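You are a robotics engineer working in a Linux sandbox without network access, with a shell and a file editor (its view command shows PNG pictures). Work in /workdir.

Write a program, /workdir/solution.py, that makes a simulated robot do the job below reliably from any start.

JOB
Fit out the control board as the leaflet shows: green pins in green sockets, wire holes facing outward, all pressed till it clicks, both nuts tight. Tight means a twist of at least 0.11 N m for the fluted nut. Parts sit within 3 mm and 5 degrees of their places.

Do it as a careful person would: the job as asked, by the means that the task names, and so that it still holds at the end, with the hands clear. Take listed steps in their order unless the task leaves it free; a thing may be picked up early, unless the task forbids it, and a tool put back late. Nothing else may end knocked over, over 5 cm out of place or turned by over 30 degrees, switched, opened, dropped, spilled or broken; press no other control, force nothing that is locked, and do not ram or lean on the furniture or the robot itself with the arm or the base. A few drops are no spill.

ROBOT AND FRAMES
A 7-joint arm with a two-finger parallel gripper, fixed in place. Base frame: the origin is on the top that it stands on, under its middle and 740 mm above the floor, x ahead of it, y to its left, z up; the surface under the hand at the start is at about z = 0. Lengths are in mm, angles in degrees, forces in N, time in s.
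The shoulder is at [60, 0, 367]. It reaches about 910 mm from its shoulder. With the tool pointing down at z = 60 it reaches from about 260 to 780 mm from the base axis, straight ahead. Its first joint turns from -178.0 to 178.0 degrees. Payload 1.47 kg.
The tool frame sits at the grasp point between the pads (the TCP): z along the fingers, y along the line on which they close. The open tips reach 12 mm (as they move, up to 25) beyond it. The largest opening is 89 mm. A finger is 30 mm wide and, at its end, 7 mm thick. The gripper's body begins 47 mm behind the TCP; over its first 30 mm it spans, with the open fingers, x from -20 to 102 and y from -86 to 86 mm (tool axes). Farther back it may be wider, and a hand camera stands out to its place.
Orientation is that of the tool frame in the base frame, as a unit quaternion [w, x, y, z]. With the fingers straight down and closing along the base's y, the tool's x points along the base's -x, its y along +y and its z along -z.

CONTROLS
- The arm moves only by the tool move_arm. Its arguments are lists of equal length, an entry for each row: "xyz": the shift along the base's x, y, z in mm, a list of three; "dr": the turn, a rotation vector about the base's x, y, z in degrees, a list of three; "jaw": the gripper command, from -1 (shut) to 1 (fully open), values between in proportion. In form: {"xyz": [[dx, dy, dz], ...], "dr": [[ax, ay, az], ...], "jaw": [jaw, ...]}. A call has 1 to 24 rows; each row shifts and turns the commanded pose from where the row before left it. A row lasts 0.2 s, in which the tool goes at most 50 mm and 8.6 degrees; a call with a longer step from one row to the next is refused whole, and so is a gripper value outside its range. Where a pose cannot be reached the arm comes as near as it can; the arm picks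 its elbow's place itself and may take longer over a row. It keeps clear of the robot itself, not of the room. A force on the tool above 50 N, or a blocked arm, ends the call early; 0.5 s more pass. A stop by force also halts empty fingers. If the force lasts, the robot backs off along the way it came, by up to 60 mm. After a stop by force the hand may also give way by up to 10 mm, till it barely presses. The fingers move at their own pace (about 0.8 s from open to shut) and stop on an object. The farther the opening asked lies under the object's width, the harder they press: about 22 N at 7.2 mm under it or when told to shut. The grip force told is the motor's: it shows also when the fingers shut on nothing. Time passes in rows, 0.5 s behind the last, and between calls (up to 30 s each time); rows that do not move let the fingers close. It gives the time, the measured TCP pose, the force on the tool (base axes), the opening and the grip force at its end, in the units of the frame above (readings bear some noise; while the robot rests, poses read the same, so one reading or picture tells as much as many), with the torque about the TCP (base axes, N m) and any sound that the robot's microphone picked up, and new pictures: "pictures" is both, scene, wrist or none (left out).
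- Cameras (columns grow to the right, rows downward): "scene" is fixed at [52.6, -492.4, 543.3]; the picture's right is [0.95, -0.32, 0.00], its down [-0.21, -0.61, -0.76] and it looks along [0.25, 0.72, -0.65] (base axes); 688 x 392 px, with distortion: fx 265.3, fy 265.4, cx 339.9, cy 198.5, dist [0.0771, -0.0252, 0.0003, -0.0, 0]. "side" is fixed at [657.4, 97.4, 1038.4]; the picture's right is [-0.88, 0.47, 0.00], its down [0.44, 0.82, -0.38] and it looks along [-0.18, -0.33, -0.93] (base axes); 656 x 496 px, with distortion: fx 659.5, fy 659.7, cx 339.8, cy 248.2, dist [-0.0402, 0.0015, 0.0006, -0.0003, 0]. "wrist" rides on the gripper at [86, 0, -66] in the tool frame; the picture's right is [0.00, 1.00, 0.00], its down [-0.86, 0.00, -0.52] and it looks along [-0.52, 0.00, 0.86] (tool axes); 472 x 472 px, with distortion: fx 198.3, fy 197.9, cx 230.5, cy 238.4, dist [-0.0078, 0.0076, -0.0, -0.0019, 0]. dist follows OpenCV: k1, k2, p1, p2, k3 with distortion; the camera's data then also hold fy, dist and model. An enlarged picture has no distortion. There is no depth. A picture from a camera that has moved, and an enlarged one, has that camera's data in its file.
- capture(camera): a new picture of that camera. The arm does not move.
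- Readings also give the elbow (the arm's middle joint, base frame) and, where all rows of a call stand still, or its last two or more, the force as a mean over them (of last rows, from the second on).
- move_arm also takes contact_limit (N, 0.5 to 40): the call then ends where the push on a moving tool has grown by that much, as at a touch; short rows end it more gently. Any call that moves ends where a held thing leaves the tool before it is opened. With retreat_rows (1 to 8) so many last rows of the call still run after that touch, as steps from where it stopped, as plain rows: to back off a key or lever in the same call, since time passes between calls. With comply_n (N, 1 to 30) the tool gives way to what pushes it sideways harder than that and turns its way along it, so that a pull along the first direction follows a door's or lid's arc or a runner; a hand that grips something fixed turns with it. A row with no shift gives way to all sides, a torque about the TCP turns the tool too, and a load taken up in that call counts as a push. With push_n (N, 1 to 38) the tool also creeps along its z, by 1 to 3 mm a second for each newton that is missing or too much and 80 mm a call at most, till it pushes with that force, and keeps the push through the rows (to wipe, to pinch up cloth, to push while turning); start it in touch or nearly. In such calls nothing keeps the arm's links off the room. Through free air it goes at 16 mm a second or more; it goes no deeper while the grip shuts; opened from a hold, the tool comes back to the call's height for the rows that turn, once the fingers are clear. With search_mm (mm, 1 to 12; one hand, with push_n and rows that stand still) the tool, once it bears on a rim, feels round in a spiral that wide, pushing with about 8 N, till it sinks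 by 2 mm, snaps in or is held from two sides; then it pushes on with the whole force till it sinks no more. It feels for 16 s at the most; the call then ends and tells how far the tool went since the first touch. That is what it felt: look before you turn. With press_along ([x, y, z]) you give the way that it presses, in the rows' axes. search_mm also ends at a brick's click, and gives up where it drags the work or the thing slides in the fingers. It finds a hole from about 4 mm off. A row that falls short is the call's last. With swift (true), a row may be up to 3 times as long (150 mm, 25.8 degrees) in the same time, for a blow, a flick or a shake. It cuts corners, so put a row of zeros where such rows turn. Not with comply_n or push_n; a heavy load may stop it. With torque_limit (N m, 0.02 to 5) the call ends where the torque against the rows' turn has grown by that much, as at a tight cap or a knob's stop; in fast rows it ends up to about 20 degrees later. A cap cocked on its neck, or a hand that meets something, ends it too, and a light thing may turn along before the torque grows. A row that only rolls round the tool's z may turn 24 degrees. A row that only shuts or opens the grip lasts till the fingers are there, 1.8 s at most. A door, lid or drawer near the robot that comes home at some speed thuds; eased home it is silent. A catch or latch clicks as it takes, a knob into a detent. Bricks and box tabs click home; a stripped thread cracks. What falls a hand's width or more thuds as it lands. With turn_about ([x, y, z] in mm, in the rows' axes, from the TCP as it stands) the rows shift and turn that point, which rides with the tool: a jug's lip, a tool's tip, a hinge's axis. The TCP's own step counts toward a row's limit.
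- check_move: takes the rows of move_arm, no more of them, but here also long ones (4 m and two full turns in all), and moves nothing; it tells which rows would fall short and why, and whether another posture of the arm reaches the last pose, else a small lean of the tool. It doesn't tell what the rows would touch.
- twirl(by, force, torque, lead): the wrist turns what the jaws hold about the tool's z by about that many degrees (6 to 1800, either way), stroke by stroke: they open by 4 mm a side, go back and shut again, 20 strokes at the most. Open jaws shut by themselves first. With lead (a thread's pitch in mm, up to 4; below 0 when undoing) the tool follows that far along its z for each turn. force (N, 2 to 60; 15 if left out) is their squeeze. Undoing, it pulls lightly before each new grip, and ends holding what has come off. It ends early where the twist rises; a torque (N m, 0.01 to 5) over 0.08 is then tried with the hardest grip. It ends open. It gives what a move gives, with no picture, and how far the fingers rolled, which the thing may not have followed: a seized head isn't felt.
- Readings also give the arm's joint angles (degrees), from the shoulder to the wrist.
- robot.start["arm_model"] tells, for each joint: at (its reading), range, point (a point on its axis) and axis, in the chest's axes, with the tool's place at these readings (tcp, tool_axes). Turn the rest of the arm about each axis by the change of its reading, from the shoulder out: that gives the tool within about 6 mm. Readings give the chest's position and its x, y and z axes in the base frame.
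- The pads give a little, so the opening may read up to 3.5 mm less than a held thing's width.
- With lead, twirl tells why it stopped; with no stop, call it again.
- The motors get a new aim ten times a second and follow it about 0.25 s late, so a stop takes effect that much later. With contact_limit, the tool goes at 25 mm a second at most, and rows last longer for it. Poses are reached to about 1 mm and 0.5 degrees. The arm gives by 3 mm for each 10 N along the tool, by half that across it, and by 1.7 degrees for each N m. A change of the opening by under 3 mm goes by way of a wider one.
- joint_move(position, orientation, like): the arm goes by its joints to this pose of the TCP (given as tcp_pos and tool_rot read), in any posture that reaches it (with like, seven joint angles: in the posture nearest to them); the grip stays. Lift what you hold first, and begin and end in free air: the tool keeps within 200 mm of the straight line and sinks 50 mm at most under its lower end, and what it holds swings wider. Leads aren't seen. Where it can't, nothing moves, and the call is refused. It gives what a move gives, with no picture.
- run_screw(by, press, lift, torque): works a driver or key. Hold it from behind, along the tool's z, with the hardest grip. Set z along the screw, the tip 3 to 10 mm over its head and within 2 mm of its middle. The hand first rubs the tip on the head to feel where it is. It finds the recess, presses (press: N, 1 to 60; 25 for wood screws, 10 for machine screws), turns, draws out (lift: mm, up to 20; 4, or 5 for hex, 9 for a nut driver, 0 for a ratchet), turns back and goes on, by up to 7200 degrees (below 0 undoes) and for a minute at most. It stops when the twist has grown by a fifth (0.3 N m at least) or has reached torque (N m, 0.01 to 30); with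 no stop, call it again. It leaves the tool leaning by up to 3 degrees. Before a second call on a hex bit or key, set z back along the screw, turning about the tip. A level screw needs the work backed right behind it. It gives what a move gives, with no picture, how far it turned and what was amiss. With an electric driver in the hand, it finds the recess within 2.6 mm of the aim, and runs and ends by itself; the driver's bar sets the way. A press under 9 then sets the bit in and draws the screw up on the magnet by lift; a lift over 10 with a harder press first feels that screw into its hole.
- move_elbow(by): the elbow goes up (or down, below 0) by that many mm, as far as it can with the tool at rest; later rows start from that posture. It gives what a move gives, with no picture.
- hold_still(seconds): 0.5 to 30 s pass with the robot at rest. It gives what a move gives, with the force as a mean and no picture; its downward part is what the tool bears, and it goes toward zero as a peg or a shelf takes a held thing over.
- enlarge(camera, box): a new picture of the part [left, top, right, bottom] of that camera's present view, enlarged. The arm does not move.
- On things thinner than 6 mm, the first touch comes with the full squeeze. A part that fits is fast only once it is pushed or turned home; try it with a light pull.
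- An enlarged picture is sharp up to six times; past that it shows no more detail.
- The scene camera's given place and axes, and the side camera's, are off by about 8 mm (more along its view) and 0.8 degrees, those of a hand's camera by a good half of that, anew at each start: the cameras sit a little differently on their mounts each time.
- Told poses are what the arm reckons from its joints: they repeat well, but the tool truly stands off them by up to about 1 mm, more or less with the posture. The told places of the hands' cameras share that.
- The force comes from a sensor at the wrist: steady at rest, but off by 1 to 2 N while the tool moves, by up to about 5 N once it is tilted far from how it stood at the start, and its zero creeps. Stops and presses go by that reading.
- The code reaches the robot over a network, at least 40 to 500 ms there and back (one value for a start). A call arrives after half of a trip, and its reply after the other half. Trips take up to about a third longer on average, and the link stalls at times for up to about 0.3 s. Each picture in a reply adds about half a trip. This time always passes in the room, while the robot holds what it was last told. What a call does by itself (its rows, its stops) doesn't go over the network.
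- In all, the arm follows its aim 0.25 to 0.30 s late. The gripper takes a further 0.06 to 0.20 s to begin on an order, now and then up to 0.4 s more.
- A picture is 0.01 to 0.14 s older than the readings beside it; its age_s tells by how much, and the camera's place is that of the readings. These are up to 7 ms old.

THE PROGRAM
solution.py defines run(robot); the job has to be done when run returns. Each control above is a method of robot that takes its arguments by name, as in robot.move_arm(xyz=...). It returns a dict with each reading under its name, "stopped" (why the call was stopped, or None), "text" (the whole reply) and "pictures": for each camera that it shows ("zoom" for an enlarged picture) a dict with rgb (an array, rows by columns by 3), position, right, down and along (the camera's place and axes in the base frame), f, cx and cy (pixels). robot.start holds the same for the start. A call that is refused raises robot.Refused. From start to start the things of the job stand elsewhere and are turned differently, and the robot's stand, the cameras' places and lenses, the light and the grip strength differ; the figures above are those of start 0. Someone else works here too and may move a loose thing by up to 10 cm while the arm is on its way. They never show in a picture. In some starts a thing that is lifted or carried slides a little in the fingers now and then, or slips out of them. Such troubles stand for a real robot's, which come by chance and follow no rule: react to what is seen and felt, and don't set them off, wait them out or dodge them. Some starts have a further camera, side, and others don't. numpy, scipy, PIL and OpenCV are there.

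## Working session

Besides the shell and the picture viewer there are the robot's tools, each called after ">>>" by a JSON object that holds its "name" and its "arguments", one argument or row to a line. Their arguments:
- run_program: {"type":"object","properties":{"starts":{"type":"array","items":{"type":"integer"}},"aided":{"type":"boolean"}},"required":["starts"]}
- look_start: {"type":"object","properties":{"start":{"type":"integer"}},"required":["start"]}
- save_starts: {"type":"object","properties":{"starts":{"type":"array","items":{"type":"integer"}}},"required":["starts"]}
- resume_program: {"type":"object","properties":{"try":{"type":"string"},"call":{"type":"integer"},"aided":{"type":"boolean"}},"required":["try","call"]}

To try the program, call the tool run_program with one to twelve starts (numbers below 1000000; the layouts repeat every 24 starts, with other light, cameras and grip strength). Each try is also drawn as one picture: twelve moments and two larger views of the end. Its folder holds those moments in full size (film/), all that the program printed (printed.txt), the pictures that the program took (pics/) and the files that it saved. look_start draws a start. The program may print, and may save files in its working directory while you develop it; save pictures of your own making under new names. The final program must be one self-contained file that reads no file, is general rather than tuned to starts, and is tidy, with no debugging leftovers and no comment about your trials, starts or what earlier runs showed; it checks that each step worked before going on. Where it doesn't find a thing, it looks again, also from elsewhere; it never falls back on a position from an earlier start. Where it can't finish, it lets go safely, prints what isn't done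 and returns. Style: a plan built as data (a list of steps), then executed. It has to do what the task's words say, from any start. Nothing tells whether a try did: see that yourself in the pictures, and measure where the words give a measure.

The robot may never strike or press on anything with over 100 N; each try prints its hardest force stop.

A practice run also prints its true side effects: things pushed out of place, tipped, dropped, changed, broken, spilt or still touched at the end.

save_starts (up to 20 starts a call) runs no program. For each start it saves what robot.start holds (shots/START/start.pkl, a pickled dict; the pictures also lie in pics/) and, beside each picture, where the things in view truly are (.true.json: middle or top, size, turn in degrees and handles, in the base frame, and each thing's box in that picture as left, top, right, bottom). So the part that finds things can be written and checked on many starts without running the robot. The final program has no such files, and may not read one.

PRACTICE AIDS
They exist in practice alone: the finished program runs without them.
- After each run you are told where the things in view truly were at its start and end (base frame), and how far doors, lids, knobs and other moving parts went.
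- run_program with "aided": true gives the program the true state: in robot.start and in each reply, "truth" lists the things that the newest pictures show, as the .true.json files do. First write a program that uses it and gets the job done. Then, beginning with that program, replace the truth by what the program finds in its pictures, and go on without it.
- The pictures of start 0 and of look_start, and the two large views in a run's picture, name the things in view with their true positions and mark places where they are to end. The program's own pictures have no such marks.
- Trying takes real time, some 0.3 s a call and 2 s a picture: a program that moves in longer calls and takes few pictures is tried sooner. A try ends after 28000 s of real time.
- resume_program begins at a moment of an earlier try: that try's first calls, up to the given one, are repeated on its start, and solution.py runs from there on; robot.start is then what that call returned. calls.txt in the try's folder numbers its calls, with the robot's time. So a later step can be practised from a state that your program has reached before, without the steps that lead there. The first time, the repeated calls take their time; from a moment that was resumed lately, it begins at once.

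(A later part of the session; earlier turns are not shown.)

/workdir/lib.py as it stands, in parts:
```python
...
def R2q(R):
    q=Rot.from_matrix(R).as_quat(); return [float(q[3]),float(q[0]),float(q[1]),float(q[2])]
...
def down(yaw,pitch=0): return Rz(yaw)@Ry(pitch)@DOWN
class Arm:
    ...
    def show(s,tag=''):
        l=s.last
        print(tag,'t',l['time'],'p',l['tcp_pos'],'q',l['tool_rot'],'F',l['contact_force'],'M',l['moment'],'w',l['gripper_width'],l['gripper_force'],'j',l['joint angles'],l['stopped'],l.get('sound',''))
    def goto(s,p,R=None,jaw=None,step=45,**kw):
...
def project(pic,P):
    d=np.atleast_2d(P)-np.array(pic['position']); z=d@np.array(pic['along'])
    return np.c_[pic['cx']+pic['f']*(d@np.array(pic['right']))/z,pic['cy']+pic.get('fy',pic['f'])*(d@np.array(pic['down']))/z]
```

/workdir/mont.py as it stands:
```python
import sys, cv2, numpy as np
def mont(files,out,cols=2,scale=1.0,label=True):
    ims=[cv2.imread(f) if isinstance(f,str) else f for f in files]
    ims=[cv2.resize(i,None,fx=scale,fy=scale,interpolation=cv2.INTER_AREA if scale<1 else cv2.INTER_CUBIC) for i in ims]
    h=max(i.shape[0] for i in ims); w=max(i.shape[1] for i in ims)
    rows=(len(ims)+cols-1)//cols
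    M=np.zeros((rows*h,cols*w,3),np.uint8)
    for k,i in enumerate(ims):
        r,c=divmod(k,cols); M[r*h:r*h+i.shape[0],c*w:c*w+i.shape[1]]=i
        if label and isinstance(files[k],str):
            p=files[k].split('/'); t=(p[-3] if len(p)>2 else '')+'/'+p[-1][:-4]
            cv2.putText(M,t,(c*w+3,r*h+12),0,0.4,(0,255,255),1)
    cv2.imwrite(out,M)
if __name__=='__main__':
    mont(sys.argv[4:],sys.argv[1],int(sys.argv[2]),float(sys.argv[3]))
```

View /workdir/tmp/b.png

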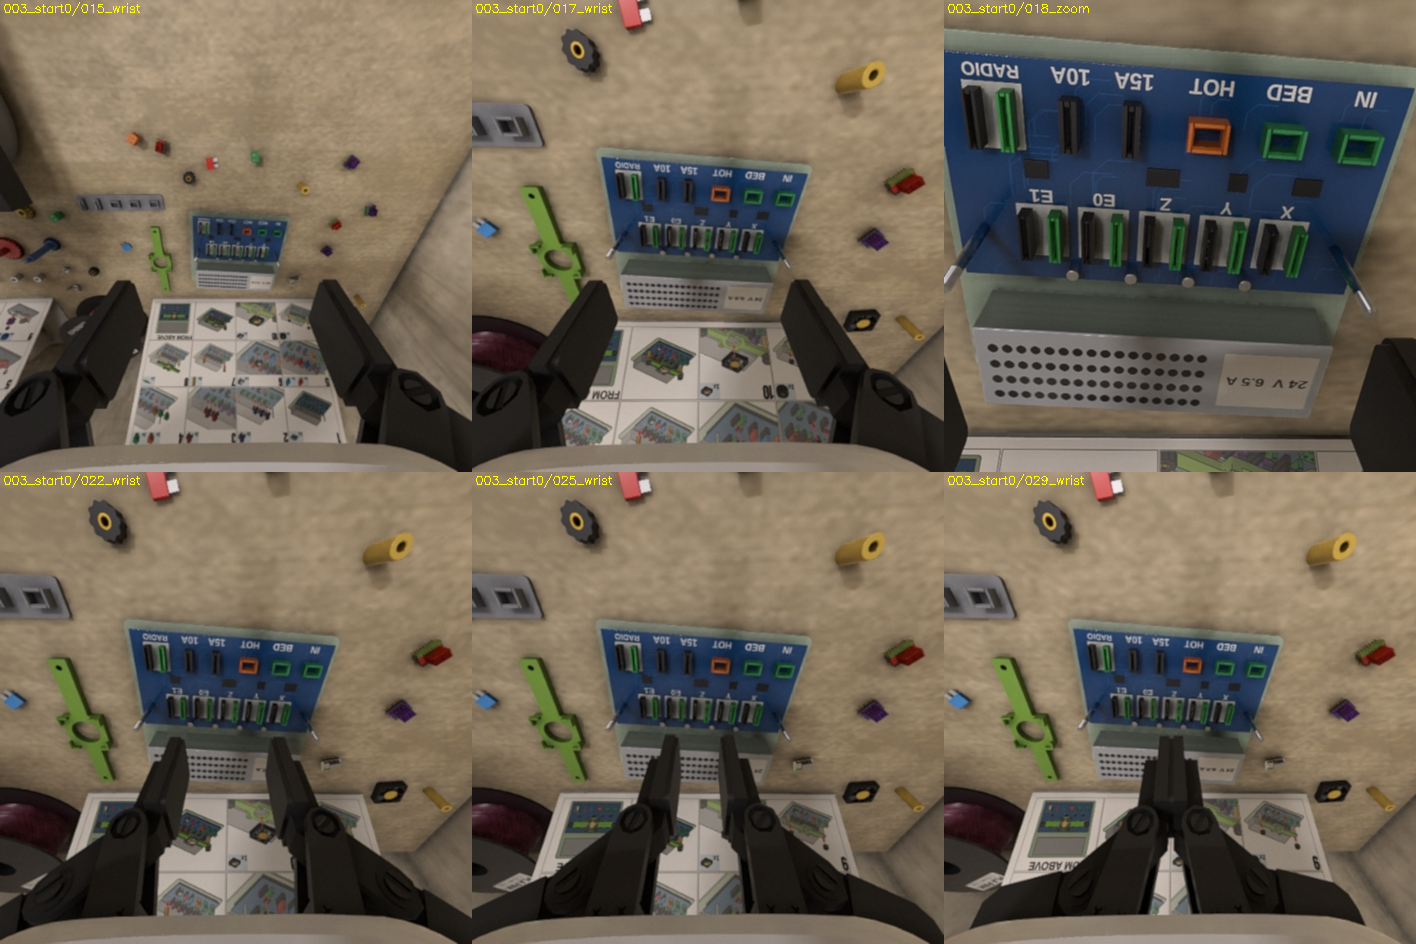

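```bash
cd /workdir; python3 mont.py tmp/a.png 3 0.9 shots/{10,6,11,3,7,2}/pics/000_side.png
```

```text
(no output)
```

View /workdir/tmp/a.png

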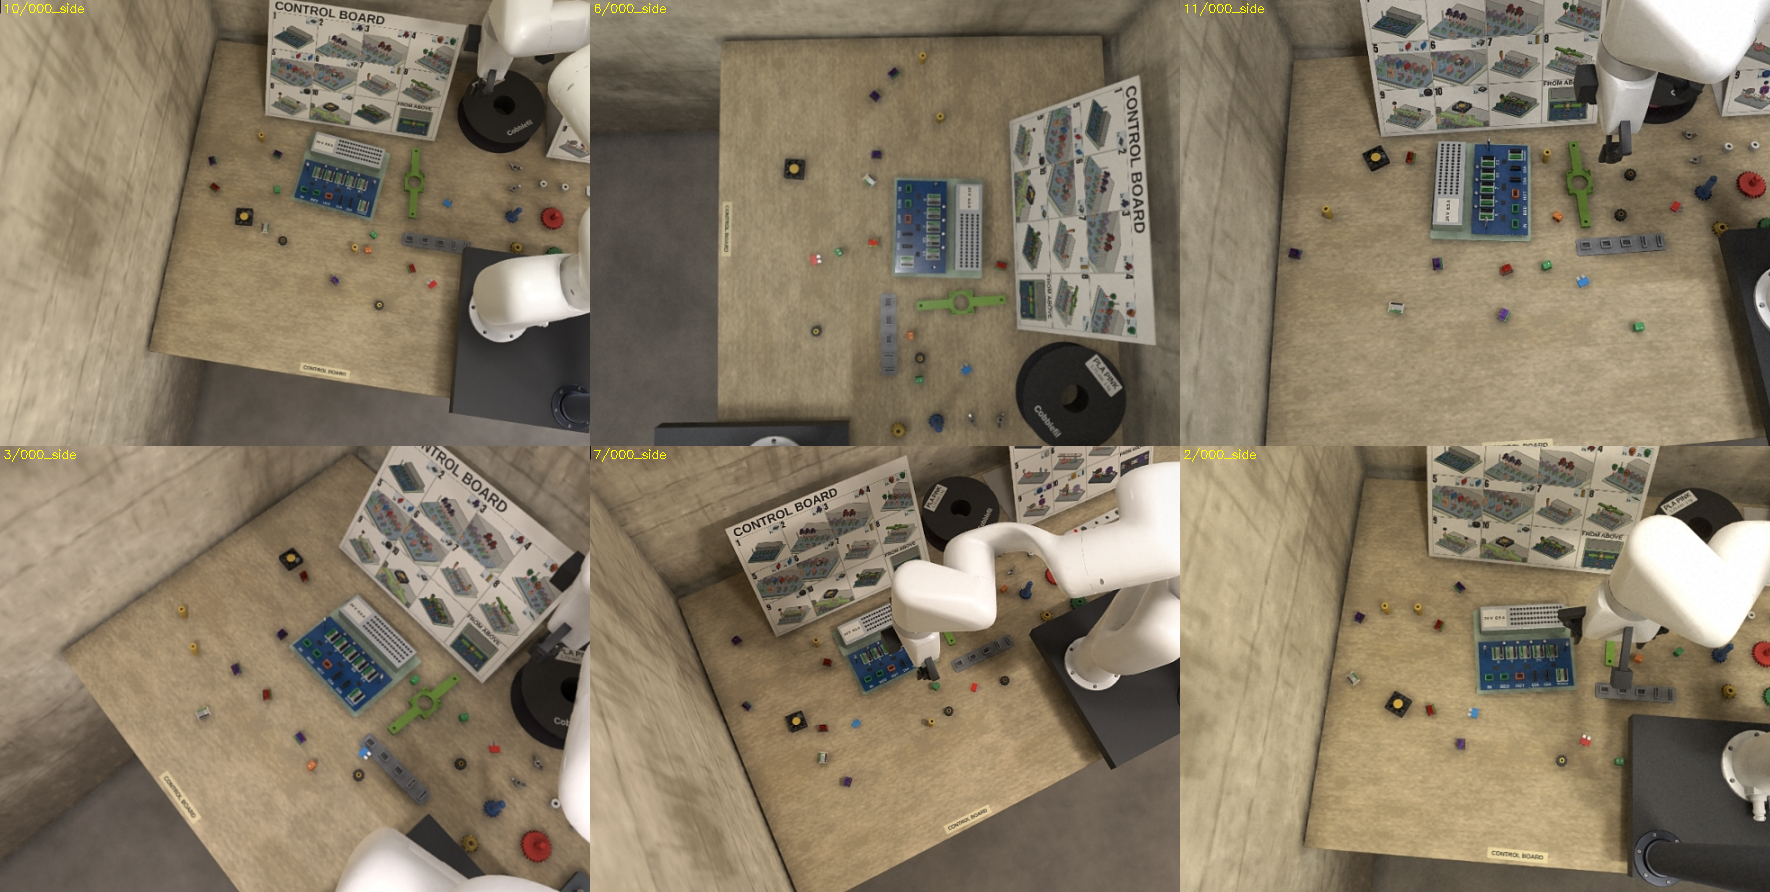

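```bash
cd /workdir; cat >> lib.py <<'EOF'
CAM=np.array([86.,0,-66])
def fk(model,j):
    R=np.eye(3); t=np.zeros(3)
    for a,p,d in zip(model['axis'],model['point'],np.array(j)-np.array(model['at'])):
        a=np.array(a)/np.linalg.norm(a); p=np.array(p)+[0,0,367]
        Q=Rot.from_rotvec(a*np.radians(d)).as_matrix()
        t=R@(p-Q@p)+t; R=R@Q
    return R@(np.array(model['tcp'])+[0,0,367])+t, R@np.array(model['tool_axes']).T
def wristcam(a):
    R=a.R
    return dict(position=a.p+R@CAM,right=R@[0,1,0],down=R@[-0.8557,0,-0.5174],along=R@[-0.5174,0,0.8557],f=198.3,cx=230.5,cy=238.4)
def zoom(a,P,half,tag=None):
    c=wristcam(a); u=project(c,P)[0]
    z=(np.array(P)-c['position'])@c['along']; w=max(39.5,half*198.3/z)
    u=np.clip(u,w,472-w)
    r=a.r.enlarge(camera='wrist',box=[float(u[0]-w),float(u[1]-w),float(u[0]+w),float(u[1]+w)])
    pic=r['pictures']['zoom']; pic['tcp']=a.p; pic['R']=a.R; pic['tag']=tag; pic['joints']=a.last['joint angles']; pic['width']=a.last['gripper_width']
    return pic
def full(a,tag=None):
    pic=a.r.capture(camera='wrist')['pictures']['wrist']; pic['tcp']=a.p; pic['R']=a.R; pic['tag']=tag; pic['joints']=a.last['joint angles']; pic['width']=a.last['gripper_width']
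    return pic
def sidezoom(a,P,half,cam='side'):
    c=a.r.start['pictures'][cam]; u=project(c,P)[0]; z=(np.array(P)-c['position'])@c['along']; w=half*c['f']/z
    return a.r.enlarge(camera=cam,box=[float(u[0]-w),float(u[1]-w),float(u[0]+w),float(u[1]+w)])['pictures']['zoom']
EOF
cat > solution.py <<'EOF'
import sys; sys.path.insert(0,'/workdir')
from lib import *
import time
def run(robot):
    a=Arm(robot); pics=[]
    t0=time.time()
    a.last=robot.joint_move(position=[420,-180,260],orientation=R2q(down(180)),like=[-27,-10,0,130,0,60,-27]); a.show('jm'); print(a.last['text'])
    B=np.array([455,-245,15.])
    for yaw,pitch,h in [(180,0,130),(270,0,130),(225,0,130),(135,0,130),(90,0,150),(180,-25,130),(270,-25,130),(180,20,130),(270,20,130)]:
        R=down(yaw,pitch)
        d=R@np.array([-0.3,0,0.954]); C=B-d*(h+66)
        a.goto(C-R@CAM,R); a.goto(C-R@CAM,R); a.show(f'{yaw} {pitch}'); print(fk(robot.start['arm_model'],a.last['joint angles'])[0], time.time()-t0)
        pics.append(zoom(a,B,115,'board'))
        if pitch==0 and yaw in (180,270):
            for dx in (-55,0,55):
                for dy in (-20,30):
                    pics.append(zoom(a,B+[dx,dy,0],38,'detail'))
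    print(time.time()-t0)
    pickle.dump(pics,open('board.pkl','wb'))
EOF
```

```text
(no output)
```

>>> {"name": "run_program", "arguments": {
  "starts": [0]
}}

```text
start 0: the program ran to its end; ended at 38 s after 40 calls; force stops 0; side effects: none; picture: runs/004_start0/film.png
truly, at the start (base frame, mm): control board middle [455.0, -267.0, 31.0], turned 176.0 degrees; tall spacer middle [569.0, -123.0, 16.0], turned 70.0 degrees; tall spacer middle [766.0, -412.0, 16.0], turned -148.0 degrees; fan bracket middle [285.0, -295.0, 7.0], turned -92.0 degrees; axis driver middle [648.0, -263.0, 11.0], turned 144.0 degrees; axis driver middle [646.0, -83.0, 11.0], turned 150.0 degrees; axis driver middle [710.0, -171.0, 11.0], turned 11.0 degrees; extruder driver middle [649.0, -199.0, 11.0], turned -46.0 degrees; extruder driver middle [329.0, -57.0, 11.0], turned -19.0 degrees; radio module middle [593.0, -348.0, 7.0], turned 104.0 degrees; terminal block middle [112.0, -177.0, 12.0], turned -62.0 degrees; terminal block middle [482.0, -72.0, 12.0], turned 101.0 degrees; terminal block middle [292.0, -45.0, 12.0], turned -133.0 degrees; flat fuse middle [217.0, -253.0, 3.0], turned -57.0 degrees; flat fuse middle [410.0, -84.0, 3.0], turned -171.0 degrees; fluted nut middle [126.0, -321.0, 6.0], turned -53.0 degrees
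truly, at the end (base frame, mm): control board middle [455.0, -267.0, 31.0], turned 176.0 degrees; tall spacer middle [569.0, -123.0, 16.0], turned 70.0 degrees; tall spacer middle [766.0, -412.0, 16.0], turned -148.0 degrees; fan bracket middle [285.0, -295.0, 7.0], turned -92.0 degrees; axis driver middle [648.0, -263.0, 11.0], turned 144.0 degrees; axis driver middle [646.0, -83.0, 11.0], turned 150.0 degrees; axis driver middle [710.0, -171.0, 11.0], turned 11.0 degrees; extruder driver middle [649.0, -199.0, 11.0], turned -46.0 degrees; extruder driver middle [329.0, -57.0, 11.0], turned -19.0 degrees; radio module middle [593.0, -348.0, 7.0], turned 104.0 degrees; terminal block middle [112.0, -177.0, 12.0], turned -62.0 degrees; terminal block middle [482.0, -72.0, 12.0], turned 101.0 degrees; terminal block middle [292.0, -45.0, 12.0], turned -133.0 degrees; flat fuse middle [217.0, -253.0, 3.0], turned -57.0 degrees; flat fuse middle [410.0, -84.0, 3.0], turned -171.0 degrees; fluted nut middle [126.0, -321.0, 6.0], turned -53.0 degrees
cp_pos: [420.0, -180.0, 259.8]
tool_rot: [-0.001, 1.0, -0.001, 0.002]
contact_force: [0.5, 0.3, 0.1]
moment: [-0.03, 0.07, 0.0]
gripper_width: 89.0
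gripper_force: 0.1
joint angles: [-25.4, -7.8, -1.3, 137.3, 0.0, 50.4, -26.6]
elbow: [70.9, -6.0, 664.0]
chest position: [0.2, -0.2, 367.1]
chest axes: [[1.0, 0.0, 0.0], [0.0, 1.0, 0.0], [0.0, 0.0, 1.0]]
180 0 t 5.7 p [428.1, -245.5, 135.7] q [-0.001, 1.0, 0.0, 0.004] F [0.4, -0.3, 0.1] M [0.03, 0.07, 0.01] w 89.0 0.1 j [-29.3, 14.5, -4.3, 134.9, 2.6, 30.3, -35.7] None 
[ 428.36948023 -245.44440742  136.04611447] 2.597879648208618
270 0 t 10.7 p [454.6, -271.5, 135.8] q [0.002, 0.707, 0.707, -0.002] F [0.2, 0.1, -0.2] M [-0.02, 0.03, 0.0] w 89.0 0.1 j [-43.7, 20.0, 9.2, 126.6, -6.1, 33.5, -120.0] None 
[ 455.47938837 -271.43527885  136.2546201 ] 8.186835765838623
225 0 t 14.5 p [435.9, -264.9, 136.1] q [0.001, 0.924, 0.382, 0.002] F [0.5, 0.0, 0.1] M [0.01, 0.07, 0.0] w 89.0 0.0 j [-37.1, 17.0, 1.9, 131.0, -0.7, 31.8, -79.6] None 
[ 436.27177829 -264.49565436  135.9554344 ] 12.75073528289795
135 0 t 18.6 p [435.9, -225.6, 136.1] q [-0.001, 0.924, -0.383, -0.003] F [0.5, 0.0, -0.1] M [0.0, 0.08, 0.0] w 89.0 0.0 j [-19.5, 14.4, -11.1, 135.1, 5.6, 31.2, 9.9] None 
[ 436.33273149 -225.1505628   136.30815394] 15.513127326965332
90 0 t 21.4 p [455.2, -224.1, 155.8] q [0.0, 0.708, -0.706, -0.001] F [0.4, 0.0, -0.2] M [0.01, 0.05, 0.0] w 89.0 0.1 j [-11.6, 14.2, -17.8, 131.6, 7.5, 35.2, 54.8] None 
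[ 454.97749071 -223.96244013  155.68457283] 17.120626211166382
180 -25 t 25.5 p [481.2, -245.4, 135.8] q [-0.002, 0.977, 0.001, -0.214] F [0.3, 0.0, -0.1] M [0.02, 0.08, -0.02] w 89.0 0.1 j [-22.3, 35.2, -3.9, 99.7, -8.8, 67.9, -21.1] None 
[ 481.01165396 -244.66255765  135.88452979] 19.596386194229126
270 -25 t 29.6 p [454.7, -219.4, 136.1] q [0.155, 0.691, 0.689, -0.153] F [0.3, -0.2, 0.1] M [0.04, 0.06, 0.02] w 89.0 0.0 j [-21.2, 14.5, -2.6, 137.2, -53.7, 28.1, -65.4] None 
[ 454.37516069 -219.50052401  136.23020162] 22.11123776435852
180 20 t 33.8 p [387.3, -244.6, 119.2] q [0.001, 0.985, -0.003, 0.175] F [0.4, -0.3, -0.1] M [0.03, 0.04, 0.02] w 89.0 0.1 j [-69.5, 12.5, 34.8, 149.8, 52.7, 5.7, -87.9] None 
[ 387.48129917 -244.64318316  119.43185475] 25.077651739120483
270 20 t 37.9 p [455.2, -311.5, 119.1] q [-0.12, 0.696, 0.698, 0.122] F [0.4, -0.2, -0.3] M [0.05, 0.04, 0.0] w 89.0 0.0 j [-67.7, 36.6, 26.8, 106.7, -1.7, 53.6, -132.7] None 
[ 455.13335462 -311.59882132  118.8858229 ] 27.29216504096985
27.928577184677124
```

```bash
cd /workdir; python3 - <<'EOF'
import pickle,cv2
from mont import mont
P=pickle.load(open('runs/004_start0/board.pkl','rb'))
mont([p['rgb'][:,:,::-1].copy() for p in P if p['tag']=='board'][:6],'tmp/a.png',3,1.0)
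mont([p['rgb'][:,:,::-1].copy() for p in P if p['tag']=='detail'][6:],'tmp/b.png',3,1.0)
EOF
```

```text
(no output)
```

View /workdir/tmp/a.png

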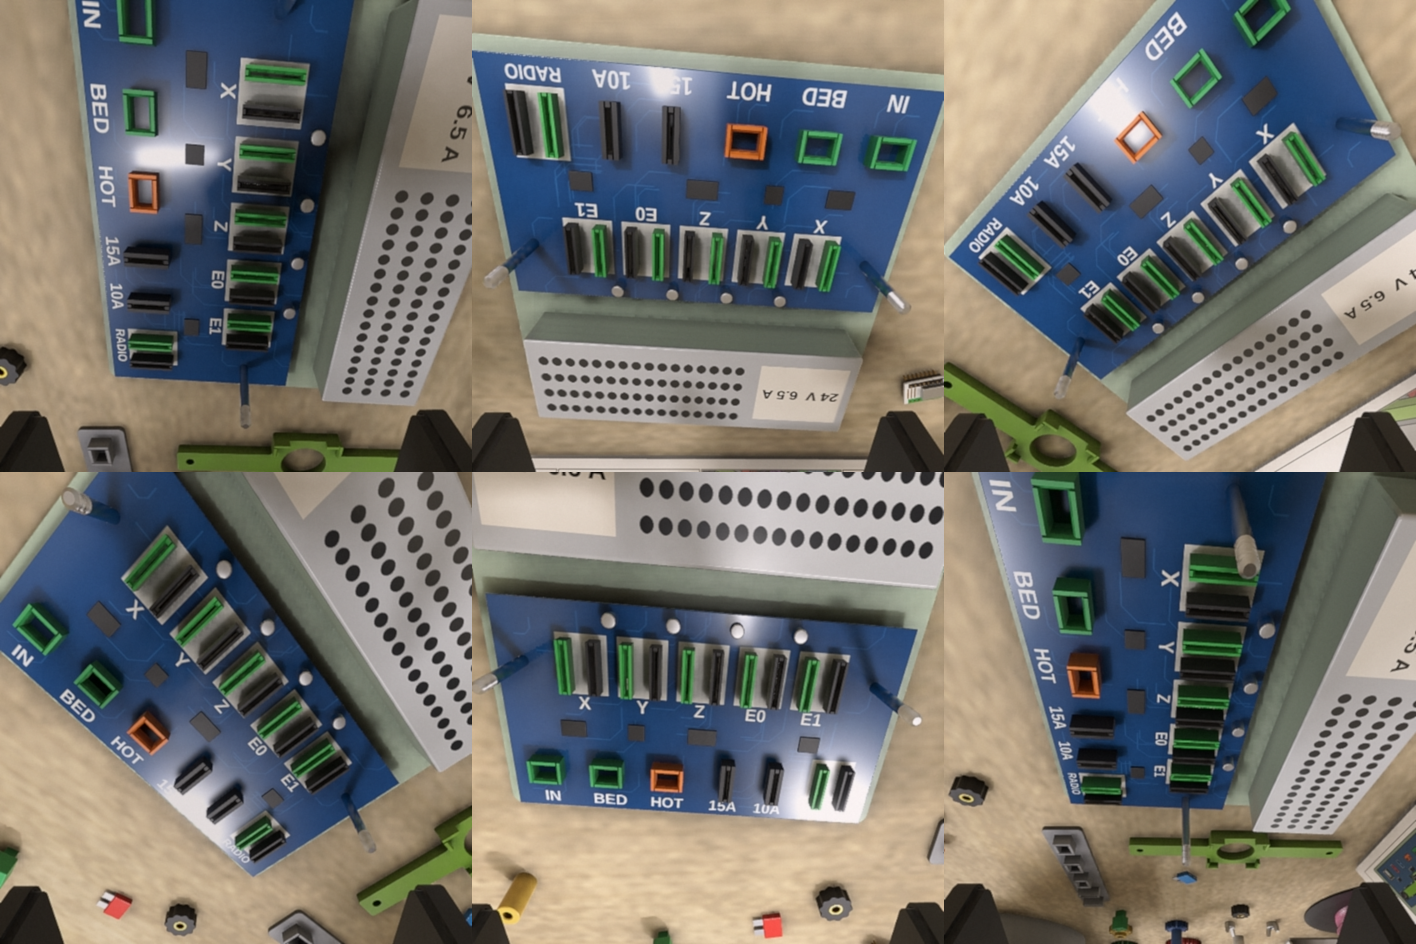

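View /workdir/tmp/b.png

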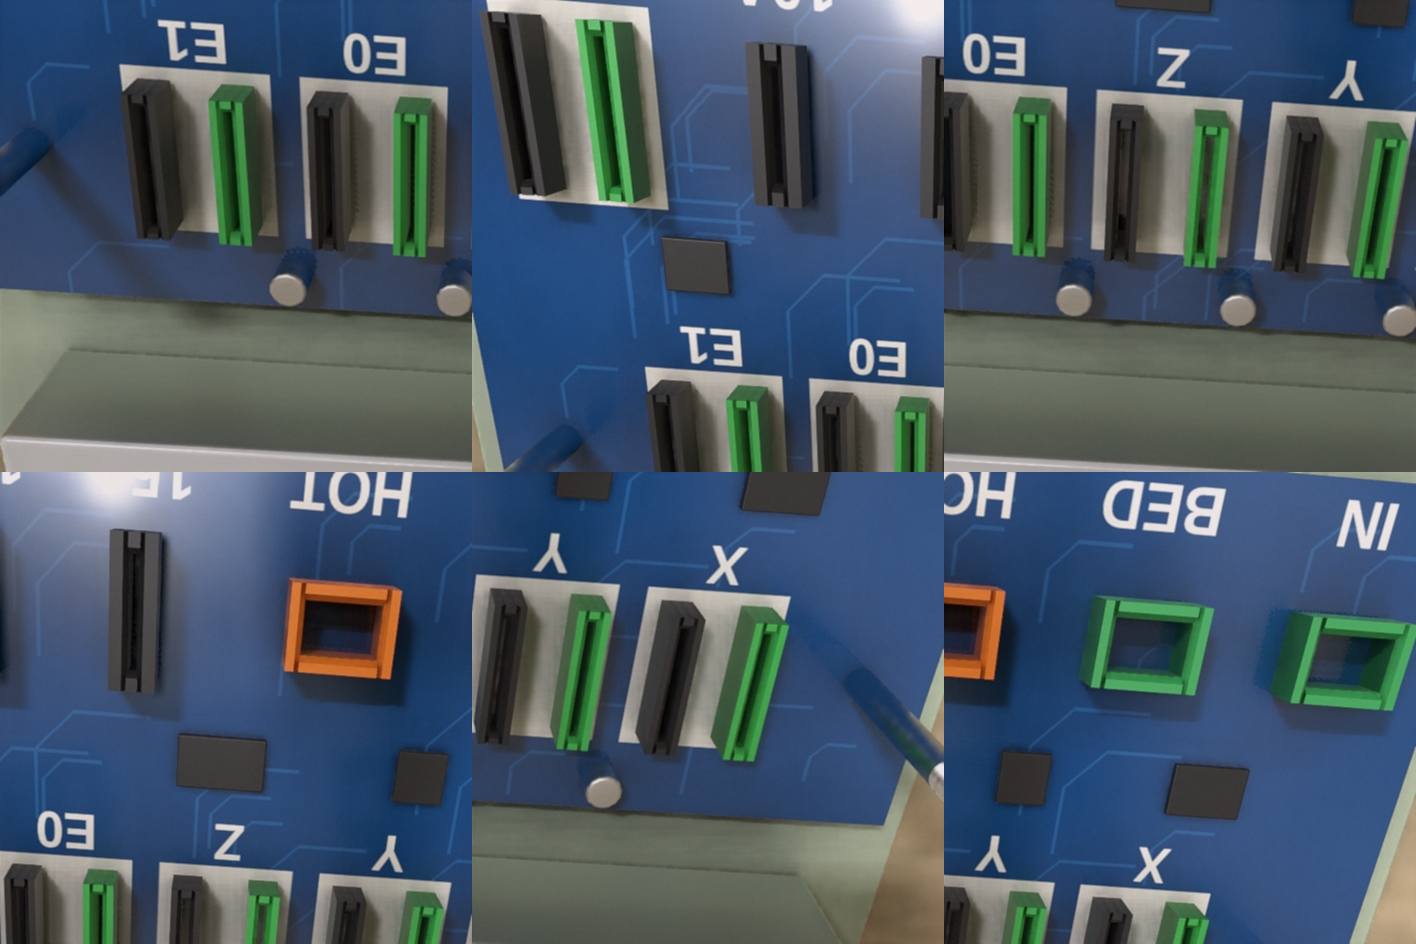

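```bash
cd /workdir; cat > solution.py <<'EOF'
import sys; sys.path.insert(0,'/workdir')
from lib import *
import time
def run(robot):
    a=Arm(robot); pics=[]
    a.last=robot.joint_move(position=[420,-120,260],orientation=R2q(down(180)),like=[-27,-10,0,130,0,60,-27]); a.show('jm')
    parts=[('term',[482,-72,12],16),('fuse',[410,-84,3],16),('nut',[368,-127,6],16),('ext',[329,-57,11],18),('spacer',[569,-123,16],22),('axis',[648,-263,11],18),('radio',[593,-348,7],18),('fan',[690,-400,5],45),('bracket',[285,-295,7],100)]
    for name,B,half in parts:
        B=np.array(B,float)
        views=[(90,0),(150,0),(210,0),(270,0),(180,-20),(240,20)]
        if name in('radio','fan','bracket'): views=[(180,0),(225,0),(270,0),(310,0),(270,20)]
        if name=='fan': views=[(200,-15),(240,-15),(270,-15),(300,-10)]
        for yaw,pitch in views:
            R=down(yaw,pitch)
            h={'radio':75,'fan':110,'bracket':100,'axis':60}.get(name,50)
            if pitch>0:h+=25
            d=R@np.array([-0.45,0,0.89]); C=B-d*(h+85)
            a.goto(C-R@CAM,R); a.show(f'{name} {yaw} {pitch}')
            pics.append(zoom(a,B,half,name))
            if name=='bracket': pics.append(zoom(a,B,36,'bracketc'))
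            elif name in ('term','fuse','nut','axis'): pics.append(zoom(a,B,90,'wide'))
        a.goto(a.p+[0,0,60])
    pickle.dump(pics,open('parts.pkl','wb'))
EOF
```

```text
(no output)
```

>>> {"name": "run_program", "arguments": {
  "starts": [0]
}}

```text
start 0: the program ran to its end; ended at 155 s after 139 calls; force stops 0; side effects: none; picture: runs/005_start0/film.png
truly, at the start (base frame, mm): control board middle [455.0, -267.0, 31.0], turned 176.0 degrees; tall spacer middle [569.0, -123.0, 16.0], turned 70.0 degrees; tall spacer middle [766.0, -412.0, 16.0], turned -148.0 degrees; fan bracket middle [285.0, -295.0, 7.0], turned -92.0 degrees; axis driver middle [648.0, -263.0, 11.0], turned 144.0 degrees; axis driver middle [646.0, -83.0, 11.0], turned 150.0 degrees; axis driver middle [710.0, -171.0, 11.0], turned 11.0 degrees; extruder driver middle [649.0, -199.0, 11.0], turned -46.0 degrees; extruder driver middle [329.0, -57.0, 11.0], turned -19.0 degrees; radio module middle [593.0, -348.0, 7.0], turned 104.0 degrees; terminal block middle [112.0, -177.0, 12.0], turned -62.0 degrees; terminal block middle [482.0, -72.0, 12.0], turned 101.0 degrees; terminal block middle [292.0, -45.0, 12.0], turned -133.0 degrees; flat fuse middle [217.0, -253.0, 3.0], turned -57.0 degrees; flat fuse middle [410.0, -84.0, 3.0], turned -171.0 degrees; fluted nut middle [126.0, -321.0, 6.0], turned -53.0 degrees
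truly, at the end (base frame, mm): control board middle [455.0, -267.0, 31.0], turned 176.0 degrees; tall spacer middle [569.0, -123.0, 16.0], turned 70.0 degrees; tall spacer middle [766.0, -412.0, 16.0], turned -148.0 degrees; fan bracket middle [285.0, -295.0, 7.0], turned -92.0 degrees; axis driver middle [648.0, -263.0, 11.0], turned 144.0 degrees; axis driver middle [646.0, -83.0, 11.0], turned 150.0 degrees; axis driver middle [710.0, -171.0, 11.0], turned 11.0 degrees; extruder driver middle [649.0, -199.0, 11.0], turned -46.0 degrees; extruder driver middle [329.0, -57.0, 11.0], turned -19.0 degrees; radio module middle [593.0, -348.0, 7.0], turned 104.0 degrees; terminal block middle [112.0, -177.0, 12.0], turned -62.0 degrees; terminal block middle [482.0, -72.0, 12.0], turned 101.0 degrees; terminal block middle [292.0, -45.0, 12.0], turned -133.0 degrees; flat fuse middle [217.0, -253.0, 3.0], turned -57.0 degrees; flat fuse middle [410.0, -84.0, 3.0], turned -171.0 degrees; fluted nut middle [126.0, -321.0, 6.0], turned -53.0 degrees
[-0.002, 1.0, -0.001, 0.0] F [-0.1, 0.2, -0.2] M [-0.03, 0.01, -0.01] w 89.0 0.0 j [-33.2, 48.7, -0.7, 87.1, 1.0, 44.4, -34.4] None 
radio 225 0 t 124.8 p [582.8, -357.6, 82.9] q [0.0, 0.923, 0.384, -0.002] F [0.1, 0.6, -0.1] M [-0.1, 0.02, 0.0] w 89.0 0.0 j [-40.4, 50.6, 7.9, 84.0, -8.7, 46.1, -74.5] None 
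radio 270 0 t 126.8 p [593.6, -361.3, 84.3] q [-0.001, 0.708, 0.706, 0.0] F [0.4, 0.6, -0.2] M [-0.09, 0.06, 0.0] w 89.0 0.0 j [-46.1, 53.7, 16.5, 79.7, -17.6, 49.2, -114.3] None 
radio 310 0 t 129.0 p [602.1, -359.2, 83.2] q [-0.001, 0.422, 0.907, 0.002] F [0.5, 0.5, 0.2] M [-0.07, 0.08, 0.0] w 89.0 0.2 j [-50.3, 56.6, 23.8, 77.1, -25.1, 51.6, -150.5] None 
radio 270 20 t 131.2 p [592.6, -384.3, 98.7] q [-0.123, 0.697, 0.695, 0.124] F [0.0, 0.2, -0.2] M [-0.02, -0.02, -0.03] w 89.0 0.1 j [-50.7, 70.8, 23.1, 46.2, -6.6, 78.1, -127.9] None 
fan 200 -15 t 134.4 p [641.8, -385.6, 138.6] q [-0.067, 0.856, 0.511, 0.022] F [0.2, 0.4, 0.1] M [-0.06, 0.02, -0.01] w 89.0 0.1 j [-37.6, 80.7, 14.7, 17.9, -9.0, 87.8, -95.3] None 
fan 240 -15 t 135.7 p [650.8, -383.3, 134.6] q [-0.044, 0.858, 0.512, 0.002] F [0.1, 0.3, 0.3] M [-0.06, 0.03, 0.0] w 89.0 0.1 j [-36.0, 75.0, 8.7, 29.0, -6.1, 80.7, -93.8] None 
fan 270 -15 t 137.6 p [690.4, -369.6, 107.3] q [0.092, 0.702, 0.7, -0.093] F [0.3, 0.5, -0.2] M [-0.06, 0.07, 0.01] w 89.0 0.1 j [-27.5, 66.0, 1.3, 52.9, -17.7, 55.6, -107.5] None 
fan 300 -10 t 139.2 p [678.9, -382.7, 110.6] q [0.077, 0.496, 0.864, -0.043] F [0.4, 0.3, -0.1] M [-0.05, 0.09, 0.0] w 89.0 0.0 j [-36.9, 62.6, 11.4, 59.6, -19.1, 50.6, -141.5] None 
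bracket 180 0 t 144.6 p [282.2, -295.3, 106.4] q [-0.003, 1.0, -0.001, -0.002] F [0.8, 0.6, 0.1] M [-0.09, 0.13, -0.01] w 89.0 0.2 j [-42.3, 10.0, -10.0, 149.5, 4.9, 21.1, -56.6] None 
bracket 225 0 t 146.8 p [283.0, -296.9, 106.1] q [0.001, 0.923, 0.384, 0.003] F [0.6, 0.4, -0.1] M [-0.07, 0.11, 0.0] w 89.0 0.1 j [-49.4, 9.9, -3.4, 149.6, 2.8, 20.2, -100.6] None 
bracket 270 0 t 149.0 p [284.8, -297.0, 105.4] q [0.0, 0.707, 0.707, -0.004] F [0.2, 0.5, 0.3] M [-0.07, 0.03, -0.01] w 89.0 0.1 j [-55.1, 10.2, 2.1, 149.3, -2.2, 20.4, -141.0] None 
bracket 310 0 t 151.2 p [287.4, -297.5, 105.3] q [-0.002, 0.423, 0.906, 0.0] F [0.2, 0.2, 0.2] M [-0.03, 0.04, -0.01] w 89.0 0.0 j [-70.5, 11.1, 16.4, 148.6, -8.9, 21.2, -176.0] None 
bracket 270 20 t 153.3 p [284.0, -327.9, 123.7] q [-0.122, 0.697, 0.695, 0.126] F [0.1, 0.5, -0.1] M [-0.06, 0.0, -0.03] w 89.0 0.1 j [-76.2, 20.2, 16.0, 127.9, 6.1, 50.3, -154.8] None
```

```bash
cd /workdir; python3 - <<'EOF'
import pickle,cv2
from mont import mont
P=pickle.load(open('runs/005_start0/parts.pkl','rb'))
g=lambda t,ix:[[p for p in P if p['tag']==t][i]['rgb'][:,:,::-1].copy() for i in ix]
mont(g('term',[0,1,3,5])+g('ext',[0,1,2,5])+g('radio',[0,1,2,4]),'tmp/a.png',4,0.85)
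mont(g('fuse',[0,2])+g('nut',[0,5])+g('spacer',[0,5])+g('fan',[1,3])+g('bracketc',[0,1,4])+g('bracket',[0]),'tmp/b.png',4,0.85)
EOF
```

```text
(no output)
```

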